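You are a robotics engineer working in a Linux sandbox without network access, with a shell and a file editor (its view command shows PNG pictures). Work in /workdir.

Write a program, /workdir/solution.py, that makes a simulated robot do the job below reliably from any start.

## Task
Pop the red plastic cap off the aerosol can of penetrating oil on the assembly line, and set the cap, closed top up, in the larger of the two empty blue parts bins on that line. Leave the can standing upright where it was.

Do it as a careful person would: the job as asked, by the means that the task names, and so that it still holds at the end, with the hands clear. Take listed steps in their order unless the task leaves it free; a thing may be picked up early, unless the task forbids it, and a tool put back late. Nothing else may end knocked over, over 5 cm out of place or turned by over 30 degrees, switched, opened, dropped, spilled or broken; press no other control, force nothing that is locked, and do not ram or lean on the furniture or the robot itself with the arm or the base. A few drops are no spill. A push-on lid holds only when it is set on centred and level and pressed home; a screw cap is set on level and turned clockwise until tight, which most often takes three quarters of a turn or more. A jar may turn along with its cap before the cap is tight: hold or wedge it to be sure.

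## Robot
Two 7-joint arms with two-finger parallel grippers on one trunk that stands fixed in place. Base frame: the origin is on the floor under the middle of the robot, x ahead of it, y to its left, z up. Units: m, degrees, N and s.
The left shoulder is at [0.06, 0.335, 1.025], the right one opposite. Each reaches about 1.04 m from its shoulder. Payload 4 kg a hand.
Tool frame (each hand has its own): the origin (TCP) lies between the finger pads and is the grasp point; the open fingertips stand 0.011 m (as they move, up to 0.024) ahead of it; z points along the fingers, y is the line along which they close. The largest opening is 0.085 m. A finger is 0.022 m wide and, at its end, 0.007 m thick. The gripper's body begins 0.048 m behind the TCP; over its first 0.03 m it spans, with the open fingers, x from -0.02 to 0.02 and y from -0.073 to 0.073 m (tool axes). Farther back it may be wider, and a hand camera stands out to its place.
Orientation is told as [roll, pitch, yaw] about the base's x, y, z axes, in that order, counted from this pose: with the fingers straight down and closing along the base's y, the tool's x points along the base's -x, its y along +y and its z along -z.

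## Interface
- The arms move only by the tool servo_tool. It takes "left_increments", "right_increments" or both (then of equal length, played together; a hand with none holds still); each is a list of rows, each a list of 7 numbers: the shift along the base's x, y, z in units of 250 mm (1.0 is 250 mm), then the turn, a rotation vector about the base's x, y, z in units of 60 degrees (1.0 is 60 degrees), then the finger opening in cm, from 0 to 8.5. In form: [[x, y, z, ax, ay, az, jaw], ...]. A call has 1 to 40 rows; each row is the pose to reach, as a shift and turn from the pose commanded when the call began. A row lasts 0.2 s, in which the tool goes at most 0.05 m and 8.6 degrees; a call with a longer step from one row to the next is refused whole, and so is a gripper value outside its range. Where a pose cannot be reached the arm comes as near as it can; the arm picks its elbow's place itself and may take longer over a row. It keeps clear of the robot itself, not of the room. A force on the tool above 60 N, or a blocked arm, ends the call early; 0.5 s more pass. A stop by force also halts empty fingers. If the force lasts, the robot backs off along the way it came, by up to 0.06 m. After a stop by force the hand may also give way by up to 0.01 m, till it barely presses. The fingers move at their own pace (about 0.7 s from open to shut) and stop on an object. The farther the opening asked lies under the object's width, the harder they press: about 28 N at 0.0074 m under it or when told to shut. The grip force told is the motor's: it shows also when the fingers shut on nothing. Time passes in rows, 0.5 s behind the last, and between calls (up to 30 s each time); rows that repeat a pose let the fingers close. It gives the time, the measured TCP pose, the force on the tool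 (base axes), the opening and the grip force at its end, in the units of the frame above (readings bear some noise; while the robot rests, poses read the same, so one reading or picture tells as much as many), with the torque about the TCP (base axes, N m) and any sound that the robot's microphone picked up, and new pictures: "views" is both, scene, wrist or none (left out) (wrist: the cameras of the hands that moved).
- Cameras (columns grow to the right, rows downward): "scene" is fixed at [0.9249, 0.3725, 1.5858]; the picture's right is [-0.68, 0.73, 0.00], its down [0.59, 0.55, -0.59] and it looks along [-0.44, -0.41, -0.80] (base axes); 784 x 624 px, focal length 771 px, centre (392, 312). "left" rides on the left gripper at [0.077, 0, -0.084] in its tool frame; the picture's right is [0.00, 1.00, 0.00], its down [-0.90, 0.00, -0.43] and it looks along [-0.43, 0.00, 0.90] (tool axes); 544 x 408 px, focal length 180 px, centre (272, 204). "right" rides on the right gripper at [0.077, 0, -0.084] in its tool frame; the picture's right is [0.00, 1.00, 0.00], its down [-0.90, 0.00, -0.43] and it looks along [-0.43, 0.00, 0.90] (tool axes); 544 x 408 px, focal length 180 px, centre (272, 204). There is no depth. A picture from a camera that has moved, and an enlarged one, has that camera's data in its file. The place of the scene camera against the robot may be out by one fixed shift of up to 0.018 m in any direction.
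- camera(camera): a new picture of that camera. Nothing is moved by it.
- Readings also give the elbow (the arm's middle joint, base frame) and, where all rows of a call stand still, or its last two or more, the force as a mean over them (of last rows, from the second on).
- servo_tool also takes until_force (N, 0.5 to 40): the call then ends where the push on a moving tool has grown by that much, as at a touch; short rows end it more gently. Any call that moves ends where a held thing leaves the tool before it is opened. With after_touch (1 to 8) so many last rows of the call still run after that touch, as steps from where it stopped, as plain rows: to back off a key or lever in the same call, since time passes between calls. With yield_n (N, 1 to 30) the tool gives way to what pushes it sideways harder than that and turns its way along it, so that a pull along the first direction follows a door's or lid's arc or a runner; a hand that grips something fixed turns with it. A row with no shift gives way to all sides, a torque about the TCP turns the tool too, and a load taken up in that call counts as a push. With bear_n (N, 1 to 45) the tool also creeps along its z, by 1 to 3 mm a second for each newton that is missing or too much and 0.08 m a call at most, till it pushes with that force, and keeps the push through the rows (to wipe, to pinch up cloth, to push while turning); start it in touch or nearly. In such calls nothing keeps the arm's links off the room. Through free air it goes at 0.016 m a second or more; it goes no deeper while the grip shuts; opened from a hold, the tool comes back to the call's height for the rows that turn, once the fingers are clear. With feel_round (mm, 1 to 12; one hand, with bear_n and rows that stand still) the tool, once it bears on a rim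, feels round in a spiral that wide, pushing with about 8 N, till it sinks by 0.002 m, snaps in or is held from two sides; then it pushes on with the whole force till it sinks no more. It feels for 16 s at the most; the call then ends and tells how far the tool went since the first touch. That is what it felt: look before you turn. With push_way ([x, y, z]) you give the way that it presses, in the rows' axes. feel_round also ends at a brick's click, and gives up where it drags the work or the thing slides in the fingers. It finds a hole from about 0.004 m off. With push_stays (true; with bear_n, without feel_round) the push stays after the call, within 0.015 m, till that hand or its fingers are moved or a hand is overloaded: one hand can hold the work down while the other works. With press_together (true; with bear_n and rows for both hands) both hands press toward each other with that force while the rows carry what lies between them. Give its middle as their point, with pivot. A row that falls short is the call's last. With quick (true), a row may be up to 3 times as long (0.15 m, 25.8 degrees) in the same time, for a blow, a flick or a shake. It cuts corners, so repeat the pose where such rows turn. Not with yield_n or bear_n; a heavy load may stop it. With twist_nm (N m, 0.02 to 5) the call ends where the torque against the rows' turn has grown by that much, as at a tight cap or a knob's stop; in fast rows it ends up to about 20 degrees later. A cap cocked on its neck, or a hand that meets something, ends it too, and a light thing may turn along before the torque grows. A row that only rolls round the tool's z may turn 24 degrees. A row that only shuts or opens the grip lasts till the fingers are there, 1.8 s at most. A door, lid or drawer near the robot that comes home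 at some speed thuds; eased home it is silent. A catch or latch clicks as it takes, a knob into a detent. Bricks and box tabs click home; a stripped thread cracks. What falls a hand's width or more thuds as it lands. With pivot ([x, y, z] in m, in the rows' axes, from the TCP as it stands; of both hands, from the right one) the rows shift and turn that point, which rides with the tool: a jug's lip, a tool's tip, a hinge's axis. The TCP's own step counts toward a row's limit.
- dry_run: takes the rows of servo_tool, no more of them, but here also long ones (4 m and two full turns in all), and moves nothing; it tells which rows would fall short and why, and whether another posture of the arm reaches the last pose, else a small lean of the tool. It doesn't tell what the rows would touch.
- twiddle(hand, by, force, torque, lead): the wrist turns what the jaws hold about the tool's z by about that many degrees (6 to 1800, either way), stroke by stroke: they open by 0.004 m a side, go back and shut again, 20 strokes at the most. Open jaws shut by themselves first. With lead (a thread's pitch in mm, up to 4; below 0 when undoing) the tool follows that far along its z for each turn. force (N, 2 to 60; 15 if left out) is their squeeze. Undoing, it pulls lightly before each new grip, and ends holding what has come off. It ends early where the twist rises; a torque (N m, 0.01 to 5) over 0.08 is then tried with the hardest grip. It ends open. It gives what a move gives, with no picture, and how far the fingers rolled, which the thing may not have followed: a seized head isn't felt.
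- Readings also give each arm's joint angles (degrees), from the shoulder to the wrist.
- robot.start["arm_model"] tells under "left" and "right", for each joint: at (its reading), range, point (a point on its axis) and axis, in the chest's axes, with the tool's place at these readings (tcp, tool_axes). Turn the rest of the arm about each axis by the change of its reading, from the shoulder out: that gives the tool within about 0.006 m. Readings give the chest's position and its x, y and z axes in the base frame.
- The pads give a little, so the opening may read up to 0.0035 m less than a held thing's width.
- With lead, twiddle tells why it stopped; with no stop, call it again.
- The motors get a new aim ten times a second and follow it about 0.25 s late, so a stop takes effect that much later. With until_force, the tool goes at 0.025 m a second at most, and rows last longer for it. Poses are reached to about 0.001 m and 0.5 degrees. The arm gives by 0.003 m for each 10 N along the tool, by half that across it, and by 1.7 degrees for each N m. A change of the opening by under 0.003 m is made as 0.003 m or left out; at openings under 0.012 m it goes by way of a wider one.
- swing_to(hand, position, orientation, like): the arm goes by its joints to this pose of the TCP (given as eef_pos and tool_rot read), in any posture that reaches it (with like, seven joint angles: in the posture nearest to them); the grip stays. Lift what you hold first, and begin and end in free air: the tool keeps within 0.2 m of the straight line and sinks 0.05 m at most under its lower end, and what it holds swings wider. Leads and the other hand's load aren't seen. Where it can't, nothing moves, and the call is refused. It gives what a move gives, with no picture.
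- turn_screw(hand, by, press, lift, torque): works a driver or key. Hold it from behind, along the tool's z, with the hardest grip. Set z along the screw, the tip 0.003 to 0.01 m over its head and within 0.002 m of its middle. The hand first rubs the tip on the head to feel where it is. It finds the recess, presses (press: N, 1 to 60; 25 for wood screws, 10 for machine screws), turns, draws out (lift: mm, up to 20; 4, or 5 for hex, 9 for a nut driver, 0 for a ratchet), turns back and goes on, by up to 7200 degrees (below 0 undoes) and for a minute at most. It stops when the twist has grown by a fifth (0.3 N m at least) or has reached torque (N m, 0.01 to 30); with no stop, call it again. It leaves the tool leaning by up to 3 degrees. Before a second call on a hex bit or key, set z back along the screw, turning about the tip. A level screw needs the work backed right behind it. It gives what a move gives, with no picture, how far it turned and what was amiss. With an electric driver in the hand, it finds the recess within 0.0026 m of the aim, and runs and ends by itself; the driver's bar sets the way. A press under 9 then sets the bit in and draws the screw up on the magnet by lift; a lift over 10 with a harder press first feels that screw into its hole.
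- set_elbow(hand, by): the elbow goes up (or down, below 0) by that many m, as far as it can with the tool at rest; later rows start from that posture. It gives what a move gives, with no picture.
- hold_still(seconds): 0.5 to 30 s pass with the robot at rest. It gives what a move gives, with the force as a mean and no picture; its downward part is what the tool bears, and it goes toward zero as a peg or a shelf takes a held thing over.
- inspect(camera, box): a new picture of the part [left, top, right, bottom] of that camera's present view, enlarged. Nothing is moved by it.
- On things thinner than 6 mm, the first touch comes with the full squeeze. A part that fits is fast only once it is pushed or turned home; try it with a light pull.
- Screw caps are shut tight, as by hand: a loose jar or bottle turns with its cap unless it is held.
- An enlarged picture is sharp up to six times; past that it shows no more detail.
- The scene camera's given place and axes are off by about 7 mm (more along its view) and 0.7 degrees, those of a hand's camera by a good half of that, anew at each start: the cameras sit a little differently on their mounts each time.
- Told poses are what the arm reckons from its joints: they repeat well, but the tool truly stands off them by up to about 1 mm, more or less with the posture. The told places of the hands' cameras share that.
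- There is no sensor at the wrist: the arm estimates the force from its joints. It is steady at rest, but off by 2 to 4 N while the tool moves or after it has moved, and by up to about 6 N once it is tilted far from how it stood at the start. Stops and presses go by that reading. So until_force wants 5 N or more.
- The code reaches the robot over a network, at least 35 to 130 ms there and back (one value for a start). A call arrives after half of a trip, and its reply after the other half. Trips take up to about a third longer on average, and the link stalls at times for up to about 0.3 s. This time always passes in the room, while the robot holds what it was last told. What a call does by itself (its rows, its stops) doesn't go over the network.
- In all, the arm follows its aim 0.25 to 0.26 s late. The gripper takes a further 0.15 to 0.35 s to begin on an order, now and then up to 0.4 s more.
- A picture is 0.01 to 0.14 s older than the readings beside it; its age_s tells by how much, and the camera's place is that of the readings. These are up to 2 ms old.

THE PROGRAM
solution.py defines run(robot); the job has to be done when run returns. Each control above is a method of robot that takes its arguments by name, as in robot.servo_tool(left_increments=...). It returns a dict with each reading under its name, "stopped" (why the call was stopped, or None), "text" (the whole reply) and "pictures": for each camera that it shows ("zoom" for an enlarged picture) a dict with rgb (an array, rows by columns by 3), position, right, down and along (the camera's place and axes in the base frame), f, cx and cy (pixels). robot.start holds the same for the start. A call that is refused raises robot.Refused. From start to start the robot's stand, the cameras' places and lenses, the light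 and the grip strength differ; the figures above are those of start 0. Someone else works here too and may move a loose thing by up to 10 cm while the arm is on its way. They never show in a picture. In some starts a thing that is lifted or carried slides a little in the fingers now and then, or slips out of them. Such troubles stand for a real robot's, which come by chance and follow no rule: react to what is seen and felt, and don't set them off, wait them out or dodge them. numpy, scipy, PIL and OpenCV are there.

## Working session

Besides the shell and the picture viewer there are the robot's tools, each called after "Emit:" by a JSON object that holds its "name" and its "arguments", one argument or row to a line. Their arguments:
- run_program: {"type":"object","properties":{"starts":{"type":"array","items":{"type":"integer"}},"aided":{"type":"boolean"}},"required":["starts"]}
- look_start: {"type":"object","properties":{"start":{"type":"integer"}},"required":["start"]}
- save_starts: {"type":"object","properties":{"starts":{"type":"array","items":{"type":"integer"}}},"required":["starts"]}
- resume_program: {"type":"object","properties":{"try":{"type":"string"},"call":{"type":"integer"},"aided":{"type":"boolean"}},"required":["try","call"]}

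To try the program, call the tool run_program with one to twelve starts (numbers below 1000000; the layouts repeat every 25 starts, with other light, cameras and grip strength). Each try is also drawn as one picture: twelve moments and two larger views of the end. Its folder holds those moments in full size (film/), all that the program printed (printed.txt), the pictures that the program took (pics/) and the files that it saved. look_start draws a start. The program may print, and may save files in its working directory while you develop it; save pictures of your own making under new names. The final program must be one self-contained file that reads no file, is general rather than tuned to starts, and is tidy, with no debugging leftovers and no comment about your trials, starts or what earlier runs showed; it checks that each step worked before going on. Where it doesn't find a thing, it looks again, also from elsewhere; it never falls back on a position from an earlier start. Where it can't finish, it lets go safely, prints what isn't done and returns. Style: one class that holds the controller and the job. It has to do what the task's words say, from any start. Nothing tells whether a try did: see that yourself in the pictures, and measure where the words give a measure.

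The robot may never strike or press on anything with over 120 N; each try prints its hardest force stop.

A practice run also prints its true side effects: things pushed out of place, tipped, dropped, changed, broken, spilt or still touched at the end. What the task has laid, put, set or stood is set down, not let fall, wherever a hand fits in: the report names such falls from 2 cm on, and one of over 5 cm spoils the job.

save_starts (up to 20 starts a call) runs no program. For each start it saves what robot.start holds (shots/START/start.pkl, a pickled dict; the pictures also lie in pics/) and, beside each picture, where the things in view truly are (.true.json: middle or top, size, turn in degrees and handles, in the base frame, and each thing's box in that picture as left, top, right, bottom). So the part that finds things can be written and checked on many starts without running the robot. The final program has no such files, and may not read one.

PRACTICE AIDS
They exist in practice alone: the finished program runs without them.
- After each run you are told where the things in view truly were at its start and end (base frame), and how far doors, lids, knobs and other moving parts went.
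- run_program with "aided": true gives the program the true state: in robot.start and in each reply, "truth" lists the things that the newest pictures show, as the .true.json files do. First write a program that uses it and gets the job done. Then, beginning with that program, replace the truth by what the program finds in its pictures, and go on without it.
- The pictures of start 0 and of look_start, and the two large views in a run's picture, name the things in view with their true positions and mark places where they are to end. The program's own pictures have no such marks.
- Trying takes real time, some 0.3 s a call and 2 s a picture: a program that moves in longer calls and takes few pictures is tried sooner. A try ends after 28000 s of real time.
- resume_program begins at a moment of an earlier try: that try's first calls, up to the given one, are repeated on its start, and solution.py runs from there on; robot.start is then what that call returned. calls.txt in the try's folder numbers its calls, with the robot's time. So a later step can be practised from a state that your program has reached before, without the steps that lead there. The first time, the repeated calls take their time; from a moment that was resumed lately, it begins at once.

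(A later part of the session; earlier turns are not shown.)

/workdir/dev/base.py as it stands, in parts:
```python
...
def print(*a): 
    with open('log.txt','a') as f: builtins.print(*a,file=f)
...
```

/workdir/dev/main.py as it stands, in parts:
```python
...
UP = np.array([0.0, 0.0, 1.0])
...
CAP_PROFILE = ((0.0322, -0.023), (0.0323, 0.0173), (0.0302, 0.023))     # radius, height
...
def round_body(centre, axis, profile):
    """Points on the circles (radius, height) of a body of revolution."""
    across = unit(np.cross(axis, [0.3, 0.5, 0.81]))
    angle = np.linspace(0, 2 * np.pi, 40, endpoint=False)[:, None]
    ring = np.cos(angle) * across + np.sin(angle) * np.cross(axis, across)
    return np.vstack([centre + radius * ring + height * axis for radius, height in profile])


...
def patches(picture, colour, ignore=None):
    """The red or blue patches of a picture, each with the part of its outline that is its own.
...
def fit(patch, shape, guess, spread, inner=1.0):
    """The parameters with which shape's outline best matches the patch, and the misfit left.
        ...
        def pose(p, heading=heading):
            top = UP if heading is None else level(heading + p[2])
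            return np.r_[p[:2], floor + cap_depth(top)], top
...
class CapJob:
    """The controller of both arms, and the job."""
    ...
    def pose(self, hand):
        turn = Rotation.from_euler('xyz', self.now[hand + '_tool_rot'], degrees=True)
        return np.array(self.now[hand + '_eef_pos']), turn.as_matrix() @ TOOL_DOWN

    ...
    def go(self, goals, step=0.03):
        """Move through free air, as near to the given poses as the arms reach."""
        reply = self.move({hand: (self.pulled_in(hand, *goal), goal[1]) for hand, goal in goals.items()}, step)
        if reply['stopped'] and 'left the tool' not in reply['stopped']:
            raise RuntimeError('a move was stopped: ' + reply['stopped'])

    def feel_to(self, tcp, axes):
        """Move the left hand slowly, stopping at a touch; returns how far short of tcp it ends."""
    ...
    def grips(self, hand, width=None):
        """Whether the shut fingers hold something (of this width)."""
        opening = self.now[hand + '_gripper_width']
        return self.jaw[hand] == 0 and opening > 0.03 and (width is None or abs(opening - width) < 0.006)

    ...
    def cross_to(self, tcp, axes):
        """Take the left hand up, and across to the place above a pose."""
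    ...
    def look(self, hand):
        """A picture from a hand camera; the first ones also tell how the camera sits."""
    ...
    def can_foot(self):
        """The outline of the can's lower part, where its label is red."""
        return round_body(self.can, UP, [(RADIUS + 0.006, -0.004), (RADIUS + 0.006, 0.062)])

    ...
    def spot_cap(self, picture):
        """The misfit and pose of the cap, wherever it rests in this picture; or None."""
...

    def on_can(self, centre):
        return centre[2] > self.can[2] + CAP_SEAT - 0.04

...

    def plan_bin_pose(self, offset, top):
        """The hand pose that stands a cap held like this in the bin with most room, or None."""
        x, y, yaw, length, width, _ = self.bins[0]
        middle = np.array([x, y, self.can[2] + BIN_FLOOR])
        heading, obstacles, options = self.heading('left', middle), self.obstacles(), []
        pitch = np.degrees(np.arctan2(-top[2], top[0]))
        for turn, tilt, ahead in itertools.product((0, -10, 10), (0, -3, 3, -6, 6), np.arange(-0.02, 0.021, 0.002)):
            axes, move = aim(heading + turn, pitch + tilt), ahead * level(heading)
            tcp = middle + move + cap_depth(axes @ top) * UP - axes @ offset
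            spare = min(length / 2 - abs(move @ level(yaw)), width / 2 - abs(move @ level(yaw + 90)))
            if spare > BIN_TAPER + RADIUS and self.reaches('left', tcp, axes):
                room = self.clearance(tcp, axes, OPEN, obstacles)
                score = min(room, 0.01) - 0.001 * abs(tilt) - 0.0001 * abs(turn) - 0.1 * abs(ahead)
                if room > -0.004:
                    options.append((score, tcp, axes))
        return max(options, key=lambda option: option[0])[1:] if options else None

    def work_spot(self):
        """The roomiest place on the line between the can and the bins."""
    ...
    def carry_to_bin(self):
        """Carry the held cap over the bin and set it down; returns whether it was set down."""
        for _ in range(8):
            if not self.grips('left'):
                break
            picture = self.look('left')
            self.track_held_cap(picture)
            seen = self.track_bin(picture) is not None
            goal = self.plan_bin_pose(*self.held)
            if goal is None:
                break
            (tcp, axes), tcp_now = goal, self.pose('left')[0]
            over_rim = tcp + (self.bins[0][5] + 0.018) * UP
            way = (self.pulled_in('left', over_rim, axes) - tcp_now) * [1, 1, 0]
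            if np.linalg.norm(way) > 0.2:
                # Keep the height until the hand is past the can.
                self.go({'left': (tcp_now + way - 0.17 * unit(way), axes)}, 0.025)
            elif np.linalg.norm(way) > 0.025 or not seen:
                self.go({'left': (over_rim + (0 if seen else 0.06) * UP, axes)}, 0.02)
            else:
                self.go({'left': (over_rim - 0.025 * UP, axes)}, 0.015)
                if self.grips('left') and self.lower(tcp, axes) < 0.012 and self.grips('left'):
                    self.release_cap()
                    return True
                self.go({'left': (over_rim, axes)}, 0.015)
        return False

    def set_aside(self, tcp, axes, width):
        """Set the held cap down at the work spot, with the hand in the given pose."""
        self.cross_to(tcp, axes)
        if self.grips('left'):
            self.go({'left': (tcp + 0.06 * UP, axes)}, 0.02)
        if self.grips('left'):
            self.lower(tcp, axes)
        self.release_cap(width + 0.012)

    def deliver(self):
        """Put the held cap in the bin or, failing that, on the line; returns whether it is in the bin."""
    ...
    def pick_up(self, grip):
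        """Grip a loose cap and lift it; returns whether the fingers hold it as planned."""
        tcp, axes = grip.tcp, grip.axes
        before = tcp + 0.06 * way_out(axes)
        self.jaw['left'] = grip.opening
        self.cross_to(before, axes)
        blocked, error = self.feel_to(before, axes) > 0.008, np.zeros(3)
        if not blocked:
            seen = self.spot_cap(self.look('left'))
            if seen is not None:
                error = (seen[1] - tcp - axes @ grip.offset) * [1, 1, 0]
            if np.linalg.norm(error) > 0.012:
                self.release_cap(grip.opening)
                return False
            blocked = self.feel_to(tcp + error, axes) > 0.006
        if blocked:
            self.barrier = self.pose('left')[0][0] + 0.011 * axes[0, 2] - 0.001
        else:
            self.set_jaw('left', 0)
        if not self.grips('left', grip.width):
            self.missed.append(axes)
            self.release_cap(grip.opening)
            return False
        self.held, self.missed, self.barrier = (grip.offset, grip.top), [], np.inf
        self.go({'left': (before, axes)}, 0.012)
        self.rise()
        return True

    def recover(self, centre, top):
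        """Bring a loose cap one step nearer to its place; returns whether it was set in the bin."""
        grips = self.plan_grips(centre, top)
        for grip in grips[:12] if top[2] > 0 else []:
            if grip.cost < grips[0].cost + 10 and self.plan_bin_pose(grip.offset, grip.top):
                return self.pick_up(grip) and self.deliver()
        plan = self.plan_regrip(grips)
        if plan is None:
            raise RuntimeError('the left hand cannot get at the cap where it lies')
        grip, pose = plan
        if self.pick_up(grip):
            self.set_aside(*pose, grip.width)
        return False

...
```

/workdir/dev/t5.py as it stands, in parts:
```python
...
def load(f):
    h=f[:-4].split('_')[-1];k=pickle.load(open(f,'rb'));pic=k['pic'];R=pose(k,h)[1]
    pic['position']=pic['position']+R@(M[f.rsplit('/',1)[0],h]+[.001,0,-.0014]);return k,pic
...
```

```bash
cd /workdir && cat dev/trace.py && cat dev/drop2.py && cat dev/summ.py && ls runs | tail -20 && ls dev
```

```text
# ---- development tracing
import builtins, pickle, time
def log(*a):
    with open('log.txt','a') as f: builtins.print(*a,file=f)
def _fmt(x):
    if isinstance(x,dict): return '{..}' if 'rgb' in x or 'picture' in x else {k:_fmt(v) for k,v in x.items()}
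    if isinstance(x,np.ndarray): return 'R(p%.0f h%.0f x%.2f y%.2f)'%(np.degrees(np.arcsin(-x[2,2])),np.degrees(np.arctan2(x[1,2],x[0,2])),x[2,0],x[2,1]) if x.shape==(3,3) else x.round(4).tolist() if x.size<8 else 'arr'
    if isinstance(x,(list,tuple)): return [_fmt(v) for v in x] if len(x)<8 and not (x and isinstance(x[0],Grip) and isinstance(x,list)) else 'list%d'%len(x)
    if isinstance(x,(float,np.floating)): return round(float(x),4)
    return x
def _truth(job):
    T=getattr(job,'T',{})
    return [(k[:3],T[k]['centre'],T[k]['tilt'],T[k]['yaw']) for k in ('lid','penetrating oil can','parts bin0.24') if k in T]
def _note(job,r):
    job.T=getattr(job,'T',{})
    for t in r.get('truth') or []: job.T[t['name']+str(t['size'][1] if 'bin' in t['name'] else '')]=t
def _wrap(name):
    f=getattr(CapJob,name)
    def g(self,*a,**k):
        t=time.process_time();out=f(self,*a,**k)
        if name=='play':
            _note(self,out);h=list(a[0])[0]
            log('   play t=%.1f'%out['clock'],h,len(a[0][h]),out[h+'_eef_pos'],_fmt(self.pose(h)[1]),'F',out[h+'_force'],'w',out[h+'_gripper_width'],'q7',out[h+'_joint angles'][6],out.get('heard') or '',(out['stopped'] or '')[:70],_truth(self)[:2])
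        else: log(name,_fmt(a),'->',_fmt(out),'(%.1fs)'%(time.process_time()-t),*((_fmt(self.can),) if name=='track_can' else (_fmt(self.bins),) if 'bin' in name and 'plan' not in name else (_fmt(self.held),) if 'held' in name else ()))
        return out
    setattr(CapJob,name,g)
for _n in 'play track_can find_bins track_bin track_held_cap label_share spot_cap find_cap enlarged_cap feel_to plan_can_grip plan_grips plan_regrip plan_bin_pose lower work_cap_loose pick_up recover deliver'.split(): _wrap(_n)
class Spy:
    def __init__(s,robot): s._r=robot;s.n=0
    def __getattr__(s,k): return getattr(s._r,k)
    def _keep(s,r,cam,tag):
        _note(s.job,r);s.n+=1
        p=r['pictures'][tag]
        pickle.dump(dict(pic=s.job.corrected(cam,p),T=s.job.T,can=s.job.can,bins=s.job.bins,pose=s.job.pose(cam)),open('%03d_%s.pkl'%(s.n,tag),'wb'));log('   pic',s.n,tag)
        return r
    def camera(s,camera): return s._keep(s._r.camera(camera=camera),camera,camera)
    def inspect(s,camera,box): return s._keep(s._r.inspect(camera=camera,box=box),camera,'zoom')
def run(robot):
    spy=Spy(robot);job=spy.job=globals().get('Job',CapJob)(spy);job.run();log('END',_truth(job),_fmt(job.mount))

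class Job(CapJob):
    dropped=False
    def carry_to_bin(self):
        if self.dropped: return super().carry_to_bin()
        self.dropped=True
        rng=np.random.default_rng(int(np.asarray(self.robot.start['pictures']['scene']['rgb']).sum())+SEED)
        tcp,axes=self.pose('left');goal,ax=self.plan_bin_pose(*self.held)
        u=rng.uniform(0.4,0.62) if rng.random()<0.7 else rng.uniform(0.62,1)
        p=tcp+(goal-tcp)*[u,u,0];p[2]-=max(u-0.5,0)*0.15
        self.go({'left':(p,ax)},0.025)
        if self.grips('left'):
            log('DROP',u);self.set_jaw('left',OPEN)
        return False
SEED=0
import sys,re,ast
for d in sys.argv[1:]:
    L=open(d+'/log.txt').read().split('\n');print('==',d[5:],open(d+'/printed.txt').read().strip().split('\n')[-1][:8]);lid='';on=False;line=''
    for l in L:
        m=re.search(r"\('lid', (\[[^]]*\], [-\d.]+, [-\d.]+)\)",l)
        if m: lid=m.group(1).replace(' ','')
        if l.startswith('work_cap_loose'): on=True
        if not on: continue
        def r3(s): return re.sub(r'(\d\.\d{3})\d',r'\1',s).replace(', ',',').replace("'",'')
        if l.startswith('find_cap'): print(line);line=' found '+r3(l.split('-> ')[1].rsplit(' (',1)[0])+' true '+lid
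        elif l.startswith("pick_up ['list"): line+='\n   grip '+l.split('-> ')[1][:5]
        elif l.startswith('pick_up'):
            g=ast.literal_eval(l[8:l.index(' -> ')])[0];line+=f"\n   grip c{g[0]:.0f} {g[2][2:-1]} w{g[3]} o{g[4]} d{sum(x*x for x in g[5])**.5:.3f} "+l.split('-> ')[1][:5]
        elif l.startswith('plan_regrip') and 'None' not in l: line+=' >'+re.findall(r"R\(([^)]*)\)",l)[-1]
        elif l.startswith('lower'): line+=' low '+l.split('-> ')[1].split()[0]+' '+lid
        elif l.startswith('feel_to'):
            v=float(l.split('-> ')[1].split()[0])
            if v>0.004: line+=f' short{v:.3f}'
        elif 'left the tool' in l: line+=' SLIP'
        elif 'stopped in' in l and 'tool changed' not in l: line+=' STOP '+l[l.index('stopped in'):][:60]
        elif l.startswith('DROP'): line+=l[:9]
    print(line)
020_start9
021_start0
022_start200
022_start201
022_start202
022_start203
022_start204
022_start205
022_start206
022_start207
022_start208
022_start209
022_start210
022_start211
023_start0
023_start1
023_start2
023_start3
023_start4
023_start5
base.py
capdata.pkl
cover.py
drop1.py
drop2.py
elb.py
exp1.py
exp2.py
exp3.py
exp4.py
exp5.py
g.png
geo.py
m.png
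main.py
main_v1.py
mk.sh
mont.py
mount.pkl
o.png
summ.py
summ.sh
t1.py
t2.py
t3.py
t4.py
t5.py
t6.py
t7.py
t8.py
t9.py
trace.py
view.py
vis.py
```

```bash
cd /workdir && cp dev/main.py dev/main_v2.py && python - <<'EOF'
s=open('dev/main.py').read()
def rep(a,b,n=1):
    global s
    assert s.count(a)==n,(s.count(a),a)
    s=s.replace(a,b)

# close re-look with the known orientation
rep('''    def on_can(self, centre):
''','''    def cap_error(self, centre, top):
        """How far a resting cap with a known axis lies from centre, as the left camera sees it now."""
        fits = [fit(patch, lambda p: round_body(centre + [*p, 0], top, CAP_PROFILE), [0, 0], [0.05, 0.05], inner=0.3)
                for patch in patches(self.look('left'), 'red', self.can_foot())[:2]]
        errors = [np.r_[error, 0] for error, misfit in fits if misfit < 0.04]
        return min(errors, key=np.linalg.norm, default=np.zeros(3))

    def on_can(self, centre):
''')
rep('''        blocked, error = self.feel_to(before, axes) > 0.008, np.zeros(3)
        if not blocked:
            seen = self.spot_cap(self.look('left'))
            if seen is not None:
                error = (seen[1] - tcp - axes @ grip.offset) * [1, 1, 0]
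            if np.linalg.norm(error) > 0.012:
''','''        blocked = self.feel_to(before, axes) > 0.008
        if not blocked:
            error = self.cap_error(tcp + axes @ grip.offset, axes @ grip.top)
            if np.linalg.norm(error) > 0.015:
''')

# bin poses
rep('''    def plan_bin_pose(self, offset, top):
        """The hand pose that stands a cap held like this in the bin with most room, or None."""
''','''    def plan_bin_poses(self, offset, top):
        """The hand poses that stand a cap held like this in the bin, the roomiest first."""
''')
rep('''        return max(options, key=lambda option: option[0])[1:] if options else None

    def work_spot''','''        return [option[1:] for option in sorted(options, key=lambda option: -option[0])]

    def work_spot''')
rep('''            goal = self.plan_bin_pose(*self.held)
            if goal is None:
                break
            (tcp, axes), tcp_now = goal, self.pose('left')[0]
''','''            goals = self.plan_bin_poses(*self.held)
            if not goals:
                break
            (tcp, axes), tcp_now = goals[0], self.pose('left')[0]
''')
rep('''        for grip in grips[:12] if top[2] > 0 else []:
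            if grip.cost < grips[0].cost + 10 and self.plan_bin_pose(grip.offset, grip.top):
                return self.pick_up(grip) and self.deliver()
''','''        if top[2] > 0:
            easy = [grip for grip in grips[:12] if grip.cost < grips[0].cost + 10]
            ways = [len(self.plan_bin_poses(grip.offset, grip.top)) for grip in easy]
            if any(ways):
                return self.pick_up(easy[np.argmax(ways)]) and self.deliver()
''')
rep('''        self.cross_to(tcp, axes)
        if self.grips('left'):
            self.go({'left': (tcp + 0.06 * UP, axes)}, 0.02)
''','''        if self.grips('left'):
            self.cross_to(tcp, axes)
        if self.grips('left'):
            self.go({'left': (tcp + 0.06 * UP, axes)}, 0.02)
''')
rep('''        for _ in range(8):
            if self.on_can(centre):''','''        for _ in range(12):
            if self.on_can(centre):''')
open('dev/main.py','w').write(s)
t=open('dev/trace.py').read()
t=t.replace('plan_bin_pose lower','plan_bin_poses cap_error lower')
open('dev/trace.py','w').write(t)
t=open('dev/drop2.py').read()
t=t.replace('self.plan_bin_pose(*self.held)','self.plan_bin_poses(*self.held)[0]')
open('dev/drop2.py','w').write(t)
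EOF
grep -n "plan_bin_pose" dev/*.py | head -20; grep -n "pick_up\|pic \|spot_cap" runs/023_start4/log.txt | cut -c1-220 | sed -n 8,40p
```

```text
dev/cover.py:15:            if g.cost<grips[0].cost+10 and j.plan_bin_pose(g.offset,g.top): return 'ok%d'%step,tr+[desc(g.axes)]
dev/drop2.py:8:        tcp,axes=self.pose('left');goal,ax=self.plan_bin_poses(*self.held)[0]
dev/main.py:609:    def plan_bin_poses(self, offset, top):
dev/main.py:809:            goals = self.plan_bin_poses(*self.held)
dev/main.py:882:            ways = [len(self.plan_bin_poses(grip.offset, grip.top)) for grip in easy]
dev/main_v1.py:567:    def plan_bin_pose(self, offset, top):
dev/main_v1.py:752:            goal = self.plan_bin_pose(*self.held)
dev/main_v1.py:814:            if self.plan_bin_pose(*grip[4]):
dev/main_v2.py:602:    def plan_bin_pose(self, offset, top):
dev/main_v2.py:802:            goal = self.plan_bin_pose(*self.held)
dev/main_v2.py:875:            if grip.cost < grips[0].cost + 10 and self.plan_bin_pose(grip.offset, grip.top):
dev/trace.py:29:for _n in 'play track_can find_bins track_bin track_held_cap label_share spot_cap find_cap enlarged_cap feel_to plan_can_grip plan_grips plan_regrip plan_bin_poses cap_error lower work_cap_loose pick_up recover deliver'.split(): _wrap(_n)
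15:   pic 8 left
16:   pic 9 right
19:   pic 10 left
24:   pic 11 left
27:   pic 12 left
44:   pic 13 right
47:   pic 14 left
48:spot_cap ['{..}'] -> [0.0181, [1.0864, 0.1861, 0.8043], [0.0, 0.0, 1.0]] (0.3s)
50:   pic 15 left
52:spot_cap ['{..}'] -> [0.0194, [1.0862, 0.1857, 0.8043], [0.0, 0.0, 1.0]] (0.4s)
53:   pic 16 zoom
54:spot_cap ['{..}'] -> [0.0066, [1.0862, 0.1846, 0.8043], [0.0, 0.0, 1.0]] (0.3s)
62:   pic 17 left
63:spot_cap ['{..}'] -> [0.0127, [1.0755, 0.191, 0.8143], [-0.9, 0.4358, 0.0]] (0.3s)
66:pick_up ['list7'] -> False (0.3s)
68:   pic 18 left
69:spot_cap ['{..}'] -> [0.0136, [1.0764, 0.1893, 0.8143], [-0.9357, 0.3527, 0.0]] (0.3s)
72:   pic 19 left
74:spot_cap ['{..}'] -> [0.0202, [1.0863, 0.1857, 0.8043], [0.0, 0.0, 1.0]] (0.4s)
75:   pic 20 zoom
76:spot_cap ['{..}'] -> [0.0064, [1.0862, 0.1845, 0.8043], [0.0, 0.0, 1.0]] (0.3s)
84:   pic 21 left
85:spot_cap ['{..}'] -> [0.0123, [1.0759, 0.1909, 0.8143], [-0.8942, 0.4476, 0.0]] (0.3s)
88:pick_up ['list7'] -> False (0.3s)
90:   pic 22 left
91:spot_cap ['{..}'] -> [0.0129, [1.0759, 0.1895, 0.8143], [-0.9378, 0.3471, 0.0]] (0.3s)
94:   pic 23 left
96:spot_cap ['{..}'] -> [0.0193, [1.0863, 0.1854, 0.8043], [0.0, 0.0, 1.0]] (0.3s)
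97:   pic 24 zoom
98:spot_cap ['{..}'] -> [0.0066, [1.0864, 0.1844, 0.8043], [0.0, 0.0, 1.0]] (0.3s)
106:   pic 25 left
107:spot_cap ['{..}'] -> [0.0123, [1.0755, 0.191, 0.8143], [-0.8947, 0.4467, 0.0]] (0.3s)
110:pick_up ['list7'] -> False (0.3s)
```

```bash
cd /workdir && sed -i 's/plan_bin_pose(/plan_bin_poses(/' dev/cover.py && cat > dev/t10.py <<'EOF'
import sys,pickle,numpy as np
sys.path.insert(0,'dev')
from main import *
for f in sys.argv[1:]:
    d=pickle.load(open(f,'rb'));j=CapJob.__new__(CapJob);j.can=d['can'];j.look=lambda h:d['pic']
    c=np.array([1.0862,0.1846,0.8043])
    print(f,c+j.cap_error(c,-UP),d['T'].get('lid',{}).get('centre'))
EOF
python dev/t10.py runs/023_start4/0{14,15,17,18,21,22}_left.pkl; tail -3 runs/023_start4/log.txt | cut -c1-300
```

```text
runs/023_start4/014_left.pkl [1.08452247 0.18678827 0.8043    ] [1.082, 0.188, 0.803]
runs/023_start4/015_left.pkl [1.08425417 0.18614277 0.8043    ] [1.082, 0.188, 0.803]
runs/023_start4/017_left.pkl [1.08236291 0.18788623 0.8043    ] [1.082, 0.188, 0.803]
runs/023_start4/018_left.pkl [1.08297707 0.18718313 0.8043    ] [1.082, 0.188, 0.803]
runs/023_start4/021_left.pkl [1.08288278 0.18776571 0.8043    ] [1.082, 0.188, 0.803]
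runs/023_start4/022_left.pkl [1.0826487  0.18724873 0.8043    ] [1.082, 0.188, 0.803]
enlarged_cap ['{..}', [1.0855, 0.1858, 0.8043]] -> [0.0062, [1.0863, 0.1845, 0.8043], [-0.0, -0.0, -1.0]] (0.3s)
find_cap [] -> [[1.0863, 0.1845, 0.8043], [-0.0, -0.0, -1.0]] (1.1s)
END [('lid', [1.082, 0.188, 0.803], 180, -148.0), ('pen', [0.941, 0.089, 0.861], 0, 0.0), ('par', [1.0, 0.409, 0.817], 0, 0.0)] {'left': [-0.0023, -0.0006, 0.0023], 'right': [-0.001, -0.0022, 0.0044]}
```

```bash
cd /workdir && cat dev/main.py dev/trace.py > solution.py && python -c "import solution"
```

```text
(no output)
```

Emit:
{"name": "run_program", "arguments": {
  "starts": [203,10,35],
  "aided": true
}}

```text
start 203: the program ran to its end; ended at 71 s after 45 calls; force stops 0; side effects: none; picture: runs/024_start203/film.png
truly, at the start (base frame, m): penetrating oil can middle [0.84, 0.09, 0.861], turned 0.0 degrees; marking machine head middle [0.415, 0.699, 0.972], slid to 0.0 (shut -0.007, open 0.022)
truly, at the end (base frame, m): penetrating oil can middle [0.845, 0.088, 0.861], turned -3.0 degrees; parts bin middle [0.9, 0.409, 0.817], turned 0.0 degrees; lid middle [0.9, 0.409, 0.806], turned 17.0 degrees; pump body middle [1.118, 0.321, 0.907], turned -93.0 degrees; pump body middle [1.114, 0.571, 0.907], turned -93.0 degrees; parts bin middle [0.965, -0.145, 0.81], turned 0.0 degrees; assembly line stop button middle [0.565, -0.49, 0.765], slid to 0.0 (shut 0.0, open 0.01)
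truly, parts that move: marking machine head slides from -7 (shut) to 22 (open) mm: 0 at the start, 0 to 0 on the way, 0 at the end; assembly line stop button slides from 0 (shut) to 10 (open) mm: 0 at the start, 0 to 0 on the way, 0 at the end
Done: the cap stands closed top up in the larger bin, and the can where it was.

start 10: the program ran to its end; ended at 74 s after 46 calls; force stops 0; side effects: none; picture: runs/024_start10/film.png
truly, at the start (base frame, m): penetrating oil can middle [0.94, 0.09, 0.861], turned 0.0 degrees
truly, at the end (base frame, m): penetrating oil can middle [0.943, 0.089, 0.861], turned -2.0 degrees; parts bin middle [1.0, 0.409, 0.817], turned 0.0 degrees; lid middle [0.981, 0.407, 0.806], turned 16.0 degrees; pump body middle [1.218, 0.321, 0.907], turned -93.0 degrees; pump body middle [1.214, 0.571, 0.907], turned -93.0 degrees; assembly line stop button middle [0.665, -0.49, 0.765], slid to 0.0 (shut 0.0, open 0.01)
truly, parts that move: assembly line stop button slides from 0 (shut) to 10 (open) mm: 0 at the start, 0 to 0 on the way, 0 at the end
Done: the cap stands closed top up in the larger bin, and the can where it was.

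start 35: the program ran to its end; ended at 70 s after 45 calls; force stops 0; side effects: none; picture: runs/024_start35/film.png
truly, at the start (base frame, m): penetrating oil can middle [0.94, 0.09, 0.861], turned 0.0 degrees
truly, at the end (base frame, m): penetrating oil can middle [0.941, 0.09, 0.861], turned 0.0 degrees; parts bin middle [1.0, 0.409, 0.817], turned 0.0 degrees; lid middle [0.997, 0.407, 0.806], turned 18.0 degrees; pump body middle [1.218, 0.321, 0.907], turned -93.0 degrees; pump body middle [1.214, 0.571, 0.907], turned -93.0 degrees; assembly line stop button middle [0.665, -0.49, 0.765], slid to 0.0 (shut 0.0, open 0.01)
truly, parts that move: assembly line stop button slides from 0 (shut) to 10 (open) mm: 0 at the start, 0 to 0 on the way, 0 at the end
Done: the cap stands closed top up in the larger bin, and the can where it was.
```

```bash
cd /workdir && python dev/summ.py runs/024_start*; cut -c1-260 runs/024_start10/log.txt | sed -n 25,70p
```

```text
== 024_start10 Done: th
 low 0.0064 [0.978,0.407,0.811],10,17.0
 found [[0.980,0.408,0.804],[0.0,0.0,1.0]] true [0.981,0.407,0.806],0,16.0
== 024_start203 Done: th
 low 0.0008 [0.9,0.409,0.807],2,17.0
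 found [[0.900,0.406,0.806],[0.0,0.0,1.0]] true [0.9,0.409,0.806],0,17.0
== 024_start35 Done: th
 low 0.0018 [0.997,0.407,0.806],0,18.0
 found [[0.998,0.406,0.806],[0.0,0.0,1.0]] true [0.997,0.407,0.806],0,18.0
track_can [['left']] -> 0.002 (0.2s) [0.9433, 0.0891, 0.7779]
   play t=34.5 left 4 [0.944, 0.0894, 0.9467] R(p45 h-15 x0.70 y0.00) F [0.1, -0.4, 1.0] w 0.0851 q7 -1.1   [('lid', [0.943, 0.089, 0.933], 0, -1.0), ('pen', [0.943, 0.089, 0.861], 0, -1.0)]
   pic 12 left
track_can [['left']] -> 0.0002 (0.2s) [0.9431, 0.0889, 0.7782]
   play t=36.5 left 4 [0.9433, 0.0891, 0.9468] R(p46 h-15 x0.70 y0.00) F [-3.1, 0.0, 2.3] w 0.0651 q7 -1.0   [('lid', [0.944, 0.089, 0.933], 0, -1.0), ('pen', [0.944, 0.089, 0.861], 0, -1.0)]
find_bins [] -> None (0.1s) [[1.0029, 0.4099, 0.8347, 0.1696, 0.2396, 0.0813], [1.0629, -0.1341, -0.8179, 0.128, 0.1647, 0.0656]]
   play t=38.7 left 8 [0.9437, 0.0891, 0.9469] R(p46 h-15 x0.69 y0.01) F [-2.4, -0.5, -2.8] w 0.0651 q7 -0.9   [('lid', [0.944, 0.089, 0.933], 0, -1.0), ('pen', [0.944, 0.089, 0.861], 0, -1.0)]
   play t=40.6 left 6 [0.9439, 0.0893, 0.9583] R(p45 h-15 x0.70 y0.00) F [-0.1, -0.9, -0.3] w 0.0648 q7 -0.9 pop  [('lid', [0.943, 0.09, 0.944], 4, -3.0), ('pen', [0.944, 0.089, 0.861], 0, -1.0)]
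work_cap_loose [] -> True (0.0s)
   play t=42.1 left 4 [0.943, 0.0894, 1.001] R(p46 h-15 x0.70 y0.00) F [-0.5, -0.5, -0.4] w 0.0648 q7 -0.6   [('lid', [0.942, 0.09, 0.987], 4, -3.0), ('pen', [0.944, 0.089, 0.861], 0, -1.0)]
   pic 13 left
track_held_cap ['{..}'] -> None (0.2s) [[-0.0119, -0.0003, 0.0094], [0.6997, 0.005, -0.7145]]
track_bin ['{..}'] -> None (0.2s) [[1.0029, 0.4099, 0.8347, 0.1696, 0.2396, 0.0813], [1.0629, -0.1341, -0.8179, 0.128, 0.1647, 0.0656]]
plan_bin_poses [[-0.0119, -0.0003, 0.0094], [0.6997, 0.005, -0.7145]] -> [[[0.9969, 0.4092, 0.8194], 'R(p46 h5 x0.70 y-0.00)'], [[0.9989, 0.4093, 0.8194], 'R(p46 h5 x0.70 y-0.00)'], [[0.9949, 0.409, 0.8194], 'R(p46 h5 x0.70 y-0.00)'], [[0.9968, 0.4088, 0.8194]
   play t=44.7 left 7 [0.9675, 0.2413, 1.0013] R(p46 h5 x0.70 y0.00) F [-1.8, -1.6, -0.2] w 0.0648 q7 -15.9   [('lid', [0.966, 0.241, 0.987], 6, 17.0), ('pen', [0.944, 0.089, 0.861], 0, -1.0)]
   pic 14 left
track_held_cap ['{..}'] -> None (0.1s) [[-0.0111, -0.0002, 0.006], [0.6997, 0.005, -0.7145]]
track_bin ['{..}'] -> 0.0102 (0.1s) [[0.9936, 0.4057, -0.4071, 0.1696, 0.2396, 0.0813], [1.0629, -0.1341, -0.8179, 0.128, 0.1647, 0.0656]]
plan_bin_poses [[-0.0111, -0.0002, 0.006], [0.6997, 0.005, -0.7145]] -> [[[0.986, 0.4049, 0.8178], 'R(p49 h5 x0.66 y-0.00)'], [[0.986, 0.4041, 0.8178], 'R(p49 h-5 x0.66 y-0.00)'], [[0.988, 0.405, 0.8178], 'R(p49 h5 x0.66 y-0.00)'], [[0.984, 0.4047, 0.8178], 'R
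   play t=47.8 left 10 [0.9811, 0.4036, 0.9165] R(p48 h4 x0.67 y-0.00) F [-2.0, -1.6, 0.6] w 0.0648 q7 0.6   [('lid', [0.977, 0.404, 0.902], 7, 16.0), ('pen', [0.944, 0.089, 0.861], 0, -1.0)]
   pic 15 left
track_held_cap ['{..}'] -> None (0.2s) [[-0.0133, -0.0003, 0.0048], [0.6997, 0.005, -0.7145]]
track_bin ['{..}'] -> 0.0028 (0.1s) [[0.9925, 0.4083, 0.1767, 0.1696, 0.2396, 0.0813], [1.0629, -0.1341, -0.8179, 0.128, 0.1647, 0.0656]]
plan_bin_poses [[-0.0133, -0.0003, 0.0048], [0.6997, 0.005, -0.7145]] -> list8 (0.2s)
   play t=49.5 left 2 [0.9845, 0.4079, 0.8926] R(p49 h5 x0.66 y-0.00) F [0.2, -2.1, 0.7] w 0.0648 q7 0.1   [('lid', [0.98, 0.408, 0.878], 6, 16.0), ('pen', [0.944, 0.089, 0.861], 0, -1.0)]
   play t=52.7 left 13 [0.9857, 0.4075, 0.8308] R(p49 h5 x0.66 y0.00) F [-1.6, -1.2, 1.2] w 0.0644 q7 -0.5   [('lid', [0.978, 0.407, 0.817], 10, 17.0), ('pen', [0.944, 0.089, 0.861], 0, -1.0)]
feel_to [[0.9854, 0.4074, 0.8303], 'R(p49 h5 x0.66 y-0.00)'] -> 0.0006 (0.0s)
   play t=54.5 left 9 [0.9853, 0.4074, 0.8245] R(p49 h5 x0.66 y0.00) F [-2.5, -1.2, 2.7] w 0.0644 q7 -0.5  stopped in row 6 (left hand): the force on the tool changed by as much [('lid', [0.978, 0.407, 0.811], 10, 17.0), ('pen', [0.943, 0.089, 0.861], 0, -1.0)
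   play t=55.8 left 7 [0.9853, 0.4074, 0.8247] R(p48 h5 x0.66 y0.00) F [-1.6, -1.1, 2.0] w 0.0644 q7 -0.5  stopped in row 4 (left hand): the force on the tool changed by as much [('lid', [0.978, 0.407, 0.811], 10, 17.0), ('pen', [0.943, 0.089, 0.861], 0, -1.0)
lower [[0.9854, 0.4074, 0.8183], 'R(p49 h5 x0.66 y-0.00)'] -> 0.0064 (0.0s)
   play t=57.8 left 4 [0.9854, 0.4074, 0.8248] R(p48 h5 x0.66 y0.00) F [-1.2, -0.9, 1.8] w 0.0851 q7 0.3   [('lid', [0.981, 0.407, 0.806], 0, 16.0), ('pen', [0.943, 0.089, 0.861], 0, -1.0)]
   play t=59.7 left 6 [0.9757, 0.4066, 0.8936] R(p48 h5 x0.66 y0.00) F [-0.3, -0.3, 0.1] w 0.0851 q7 0.3   [('lid', [0.981, 0.407, 0.806], 0, 16.0), ('pen', [0.943, 0.089, 0.861], 0, -1.0)]
deliver [] -> True (1.5s)
   play t=61.0 right 5 [0.9451, 0.0902, 0.8231] R(p14 h37 x0.97 y0.00) F [-2.8, 2.2, -0.5] w 0.0655 q7 7.4  stopped in row 4 (right hand): the force on the tool changed by as muc [('lid', [0.981, 0.407, 0.806], 0, 16.0), ('pen', [0.944, 0.089, 0.861], 0, -2.0)
   play t=62.8 right 4 [0.9441, 0.0902, 0.8231] R(p14 h38 x0.97 y0.00) F [-2.8, 2.3, -0.7] w 0.0851 q7 7.5   [('lid', [0.981, 0.407, 0.806], 0, 16.0), ('pen', [0.943, 0.089, 0.861], 0, -2.0)]
   play t=65.0 right 7 [0.837, 0.0073, 0.8579] R(p14 h37 x0.97 y0.00) F [-1.3, 2.6, -0.4] w 0.0851 q7 17.8   [('lid', [0.981, 0.407, 0.806], 0, 16.0), ('pen', [0.943, 0.089, 0.861], 0, -2.0)]
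   pic 16 right
label_share [] -> 0.2372 (0.1s)
   play t=68.6 right 13 [0.6396, -0.2001, 1.0803] R(p45 h15 x0.71 y-0.00) F [-0.5, 0.6, 0.7] w 0.0851 q7 8.3   [('lid', [0.981, 0.407, 0.806], 0, 16.0), ('pen', [0.943, 0.089, 0.861], 0, -2.0)]
   pic 17 left
spot_cap ['{..}'] -> [0.0139, [0.9805, 0.4075, 0.8042], [0.0, 0.0, 1.0]] (0.4s)
   play t=71.0 left 7 [0.9531, 0.4051, 1.0264] R(p49 h5 x0.66 y0.00) F [0.0, -1.6, -0.9] w 0.0851 q7 0.3   [('lid', [0.981, 0.407, 0.806], 0, 16.0), ('pen', [0.943, 0.089, 0.861], 0, -2.0)]
   play t=72.8 left 2 [0.922, 0.4023, 1.0316] R(p50 h5 x0.65 y-0.00) F [-0.9, -1.0, 0.2] w 0.0851 q7 0.1   [('lid', [0.981, 0.407, 0.806], 0, 16.0), ('pen', [0.943, 0.089, 0.861], 0, -2.0)]
   pic 18 left
track_bin ['{..}'] -> 0.0092 (0.1s) [[1.0015, 0.4101, 0.8975, 0.1696, 0.2396, 0.0813], [1.0629, -0.1341, -0.8179, 0.128, 0.1647, 0.0656]]
spot_cap ['{..}'] -> [0.0135, [0.9806, 0.4087, 0.8042], [0.0, 0.0, 1.0]] (0.4s)
```

```bash
cd /workdir && cat dev/main.py dev/trace.py dev/drop2.py > solution.py && python -c "import solution"
```

```text
(no output)
```

Emit:
{"name": "run_program", "arguments": {
  "starts": [4,6,7,8,9,11,12,13],
  "aided": true
}}

```text
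start 4: the program ran to its end; ended at 66 s after 41 calls; force stops 0; side effects: none; picture: runs/025_start4/film.png
truly, at the start (base frame, m): penetrating oil can middle [0.94, 0.09, 0.861], turned 0.0 degrees
truly, at the end (base frame, m): penetrating oil can middle [0.942, 0.088, 0.861], turned -2.0 degrees; lid middle [1.068, -0.021, 0.803], turned 93.0 degrees; parts bin middle [1.065, -0.145, 0.81], turned 0.0 degrees; pump body middle [1.204, 0.071, 0.907], turned -93.0 degrees; pump casing middle [1.24, -0.18, 0.92], turned -90.0 degrees; assembly line stop button middle [0.665, -0.49, 0.765], slid to 0.0 (shut 0.0, open 0.01); parts bin middle [1.0, 0.409, 0.817], turned 0.0 degrees
truly, parts that move: assembly line stop button slides from 0 (shut) to 10 (open) mm: 0 at the start, 0 to 0 on the way, 0 at the end; marking machine head slides from -7 (shut) to 22 (open) mm: 0 at the start, 0 to 0 on the way, 0 at the end
Not done: the cap is off the can but not set in the bin; the left hand cannot get at the cap where it lies.

start 6: the program ran to its end; ended at 105 s after 60 calls; force stops 0; side effects: none; picture: runs/025_start6/film.png
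truly, at the start (base frame, m): penetrating oil can middle [0.84, 0.09, 0.861], turned 0.0 degrees
truly, at the end (base frame, m): penetrating oil can middle [0.842, 0.088, 0.861], turned -2.0 degrees; parts bin middle [0.9, 0.409, 0.817], turned 0.0 degrees; lid middle [0.909, 0.41, 0.806], turned 99.0 degrees; pump body middle [1.118, 0.321, 0.907], turned -93.0 degrees; pump body middle [1.114, 0.571, 0.907], turned -93.0 degrees; parts bin middle [0.965, -0.145, 0.81], turned 0.0 degrees
truly, parts that move: assembly line stop button slides from 0 (shut) to 10 (open) mm: 0 at the start, 0 to 0 on the way, 0 at the end
Done: the cap stands closed top up in the larger bin, and the can where it was.

start 7: the program ran to its end; ended at 69 s after 44 calls; force stops 0; side effects: none; picture: runs/025_start7/film.png
truly, at the start (base frame, m): penetrating oil can middle [0.94, 0.09, 0.861], turned 0.0 degrees
truly, at the end (base frame, m): 
truly, parts that move: marking machine head slides from -7 (shut) to 22 (open) mm: 0 at the start, 0 to 0 on the way, 0 at the end; assembly line stop button slides from 0 (shut) to 10 (open) mm: 0 at the start, 0 to 0 on the way, 0 at the end
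Not done: the cap is off the can but not set in the bin; the left hand cannot get at the cap where it lies.

start 8: the program ran to its end; ended at 215 s after 103 calls; force stops 0; side effects: none; picture: runs/025_start8/film.png
truly, at the start (base frame, m): penetrating oil can middle [0.89, 0.09, 0.861], turned 0.0 degrees
truly, at the end (base frame, m): penetrating oil can middle [0.892, 0.087, 0.861], turned -3.0 degrees; parts bin middle [0.95, 0.409, 0.817], turned 0.0 degrees; lid middle [0.94, 0.407, 0.806], turned 38.0 degrees; pump body middle [1.168, 0.321, 0.907], turned -93.0 degrees; pump body middle [1.164, 0.571, 0.907], turned -93.0 degrees
truly, parts that move: assembly line stop button slides from 0 (shut) to 10 (open) mm: 0 at the start, 0 to 0 on the way, 0 at the end
Done: the cap stands closed top up in the larger bin, and the can where it was.

start 9: the program ran to its end; ended at 164 s after 80 calls; force stops 0; side effects: none; picture: runs/025_start9/film.png
truly, at the start (base frame, m): penetrating oil can middle [0.84, 0.09, 0.861], turned 0.0 degrees
truly, at the end (base frame, m): penetrating oil can middle [0.84, 0.09, 0.861], turned -1.0 degrees; parts bin middle [0.902, 0.41, 0.817], turned 1.0 degrees; lid middle [0.9, 0.411, 0.806], turned 86.0 degrees; pump body middle [1.118, 0.321, 0.907], turned -93.0 degrees; pump body middle [1.114, 0.571, 0.907], turned -93.0 degrees; parts bin middle [0.965, -0.145, 0.81], turned 0.0 degrees; assembly line stop button middle [0.565, -0.49, 0.765], slid to 0.0 (shut 0.0, open 0.01)
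truly, parts that move: assembly line stop button slides from 0 (shut) to 10 (open) mm: 0 at the start, 0 to 0 on the way, 0 at the end
Done: the cap stands closed top up in the larger bin, and the can where it was.

start 11: the program ran to its end; ended at 400 s after 189 calls; force stops 0; side effects: none; picture: runs/025_start11/film.png
truly, at the start (base frame, m): penetrating oil can middle [0.89, 0.09, 0.861], turned 0.0 degrees
truly, at the end (base frame, m): penetrating oil can middle [0.891, 0.089, 0.861], turned -2.0 degrees; parts bin middle [0.95, 0.41, 0.817], turned 0.0 degrees; lid middle [0.945, 0.409, 0.806], turned -159.0 degrees; pump body middle [1.168, 0.321, 0.907], turned -93.0 degrees; pump body middle [1.164, 0.571, 0.907], turned -93.0 degrees
truly, parts that move: assembly line stop button slides from 0 (shut) to 10 (open) mm: 0 at the start, 0 to 0 on the way, 0 at the end
Done: the cap stands closed top up in the larger bin, and the can where it was.

start 12: the program ran to its end; ended at 224 s after 114 calls; force stops 0; side effects: none; picture: runs/025_start12/film.png
truly, at the start (base frame, m): penetrating oil can middle [0.94, 0.09, 0.861], turned 0.0 degrees
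truly, at the end (base frame, m): penetrating oil can middle [0.941, 0.088, 0.861], turned -2.0 degrees; parts bin middle [1.0, 0.409, 0.817], turned 0.0 degrees; lid middle [0.997, 0.409, 0.806], turned -25.0 degrees; pump body middle [1.218, 0.321, 0.907], turned -93.0 degrees; pump body middle [1.214, 0.571, 0.907], turned -93.0 degrees; assembly line stop button middle [0.665, -0.49, 0.765], slid to 0.0 (shut 0.0, open 0.01)
truly, parts that move: marking machine head slides from -7 (shut) to 22 (open) mm: 0 at the start, 0 to 0 on the way, 0 at the end; assembly line stop button slides from 0 (shut) to 10 (open) mm: 0 at the start, 0 to 0 on the way, 0 at the end
Done: the cap stands closed top up in the larger bin, and the can where it was.

start 13: the program ran to its end; ended at 58 s after 37 calls; force stops 0; side effects: none; picture: runs/025_start13/film.png
truly, at the start (base frame, m): penetrating oil can middle [0.89, 0.09, 0.861], turned 0.0 degrees
truly, at the end (base frame, m): penetrating oil can middle [0.89, 0.09, 0.861], turned 0.0 degrees; lid middle [1.012, -0.026, 0.812], turned 88.0 degrees; parts bin middle [1.015, -0.145, 0.81], turned 0.0 degrees; pump body middle [1.154, 0.071, 0.907], turned -93.0 degrees; pump casing middle [1.19, -0.18, 0.92], turned -90.0 degrees; parts bin middle [0.95, 0.409, 0.817], turned 0.0 degrees
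truly, parts that move: assembly line stop button slides from 0 (shut) to 10 (open) mm: 0 at the start, 0 to 0 on the way, 0 at the end
Not done: the cap is off the can but not set in the bin; the left hand cannot get at the cap where it lies.
```

```bash
cd /workdir && python dev/summ.py runs/025_start*
```

```text
== 025_start11 Done: th
DROP 0.54
 found [[1.026,0.123,0.802],[-0.0,-0.0,-1.0]] true [0.923,0.261,0.98],0,20.0 >p55 h31 x-0.29 y-0.50
   grip c25 p15 h-36 x0.97 y-0.00 w0.066 o0.085 d0.017 True  SLIP
 found [[1.042,0.233,0.802],[-0.0,-0.0,-1.0]] true [1.041,0.234,0.803],180,-59.0 >p55 h31 x-0.29 y-0.50
   grip c16 p15 h18 x0.97 y-0.00 w0.066 o0.085 d0.017 True  low 0.0009 [0.867,0.205,0.815],85,174.0
 found [[0.857,0.206,0.812],[0.035,0.999,0.0]] true [0.859,0.207,0.812],90,178.0 >p20 h-9 x0.94 y-0.00 SLIP
   grip c10 p60 h-33 x-0.21 y0.45 w0.066 o0.085 d0.012 True 
 found [[0.846,0.225,0.802],[-0.0,-0.0,-1.0]] true [0.845,0.224,0.803],180,180.0 >p50 h31 x-0.32 y-0.56 SLIP
   grip c2 p20 h-8 x0.94 y-0.00 w0.066 o0.085 d0.017 True 
 found [[0.833,0.226,0.802],[-0.0,-0.0,-1.0]] true [0.832,0.224,0.803],180,-173.0 >p50 h31 x-0.32 y-0.56
   grip c2 p20 h-8 x0.94 y-0.00 w0.066 o0.085 d0.017 True  SLIP
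 found [[0.784,0.267,0.802],[-0.0,-0.0,-1.0]] true [0.783,0.266,0.803],180,160.0 >p50 h31 x-0.32 y-0.56
   grip c2 p20 h-5 x0.94 y-0.00 w0.066 o0.085 d0.017 True  low 0.0022 [0.868,0.203,0.815],86,-173.0
 found [[0.873,0.204,0.812],[0.064,0.997,0.0]] true [0.874,0.205,0.813],91,171.0 >p20 h-9 x0.94 y-0.00
   grip c10 p60 h-33 x-0.21 y0.45 w0.066 o0.085 d0.012 True  low 0.0017 [0.867,0.204,0.807],9,-172.0
 found [[0.867,0.203,0.802],[0.0,0.0,1.0]] true [0.868,0.204,0.803],0,-173.0
   grip c0 p55 h-9 x0.57 y-0.00 w0.066 o0.085 d0.012 True  low 0.0008 [0.946,0.408,0.807],3,-159.0
 found [[0.944,0.408,0.805],[0.0,0.0,1.0]] true [0.945,0.409,0.806],0,-159.0
== 025_start12 Done: th
DROP 0.52
 found [[0.957,0.188,0.803],[-0.0,-0.0,-1.0]] true [0.956,0.189,0.803],180,-7.0 >p50 h32 x-0.32 y-0.56
   grip c3 p20 h-17 x0.94 y-0.00 w0.066 o0.085 d0.017 True  low 0.0007 [0.917,0.204,0.814],88,-2.0
 found [[0.923,0.204,0.813],[0.076,0.997,0.0]] true [0.924,0.203,0.812],90,-4.0 >p25 h-8 x0.91 y-0.00
   grip c18 p45 h-40 x-0.35 y0.61 w0.065 o0.084 d0.022 True  low -0.0002 [0.928,0.204,0.803],1,-8.0
 found [[0.926,0.204,0.803],[0.0,0.0,1.0]] true [0.926,0.203,0.803],0,-8.0 SLIP
   grip c0 p50 h-8 x0.64 y-0.00 w0.066 o0.085 d0.012 True 
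 found [[0.881,0.216,0.803],[0.0,0.0,1.0]] true [0.881,0.215,0.803],0,-37.0
   grip c0 p50 h-8 x0.64 y-0.00 w0.066 o0.085 d0.012 True  low 0.0019 [0.998,0.409,0.807],2,-24.0
 found [[0.997,0.410,0.806],[0.0,0.0,1.0]] true [0.997,0.409,0.806],0,-25.0
== 025_start13 Not done
DROP 0.44
 found [[1.012,-0.025,0.813],[-0.999,0.033,0.0]] true [1.012,-0.026,0.812],90,88.0
== 025_start4 Not done
DROP 0.59
 found [[1.071,-0.023,0.804],[-0.0,-0.0,-1.0]] true [1.068,-0.021,0.803],180,93.0
== 025_start6 Done: th
DROP 0.41
 found [[0.863,0.164,0.802],[0.0,0.0,1.0]] true [0.863,0.166,0.803],0,46.0
   grip c6 p60 h-44 x0.50 y-0.04 w0.066 o0.085 d0.017 True  low 0.0028 [0.91,0.41,0.807],2,99.0
 found [[0.909,0.408,0.805],[0.0,0.0,1.0]] true [0.909,0.41,0.806],0,99.0
== 025_start7 Not done
DROP 0.46
 found [[1.104,0.285,0.801],[-0.0,-0.0,-1.0]] true [0.969,0.238,0.987],1,19.0
== 025_start8 Done: th
DROP 0.54
 found [[0.896,0.177,0.801],[-0.0,-0.0,-1.0]] true [0.922,0.262,0.98],1,20.0 >p45 h39 x-0.35 y-0.61
   grip c7 p20 h-10 x0.94 y-0.00 w0.065 o0.084 d0.025 True  low 0.0009 [0.866,0.201,0.815],85,151.0
 found [[0.868,0.202,0.811],[-0.034,0.999,0.0]] true [0.869,0.203,0.813],91,-173.0 >p25 h-9 x0.91 y-0.00
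   grip c12 p55 h-41 x-0.37 y0.44 w0.066 o0.085 d0.012 True  low -0.001 [0.867,0.202,0.804],3,29.0
 found [[0.864,0.201,0.801],[0.0,0.0,1.0]] true [0.865,0.202,0.803],0,28.0
   grip c0 p55 h-9 x0.57 y0.05 w0.066 o0.085 d0.012 True  low -0.0003 [0.942,0.406,0.806],0,38.0
 found [[0.940,0.406,0.804],[0.0,0.0,1.0]] true [0.94,0.407,0.806],0,38.0
== 025_start9 Done: th
DROP 0.57
 found [[0.879,0.233,0.811],[-0.957,-0.289,0.0]] true [0.879,0.233,0.813],90,-73.0 >p60 h-9 x-0.47 y-0.17
   grip c15 p20 h17 x0.94 y0.08 w0.066 o0.085 d0.000 True  low -0.001 [0.816,0.206,0.809],12,82.0
 found [[0.818,0.202,0.801],[0.0,0.0,1.0]] true [0.817,0.202,0.803],0,72.0
   grip c0 p60 h-10 x0.50 y-0.00 w0.066 o0.085 d0.012 True  low 0.0009 [0.902,0.41,0.806],0,87.0
 found [[0.901,0.411,0.804],[0.0,0.0,1.0]] true [0.9,0.411,0.806],0,86.0
```

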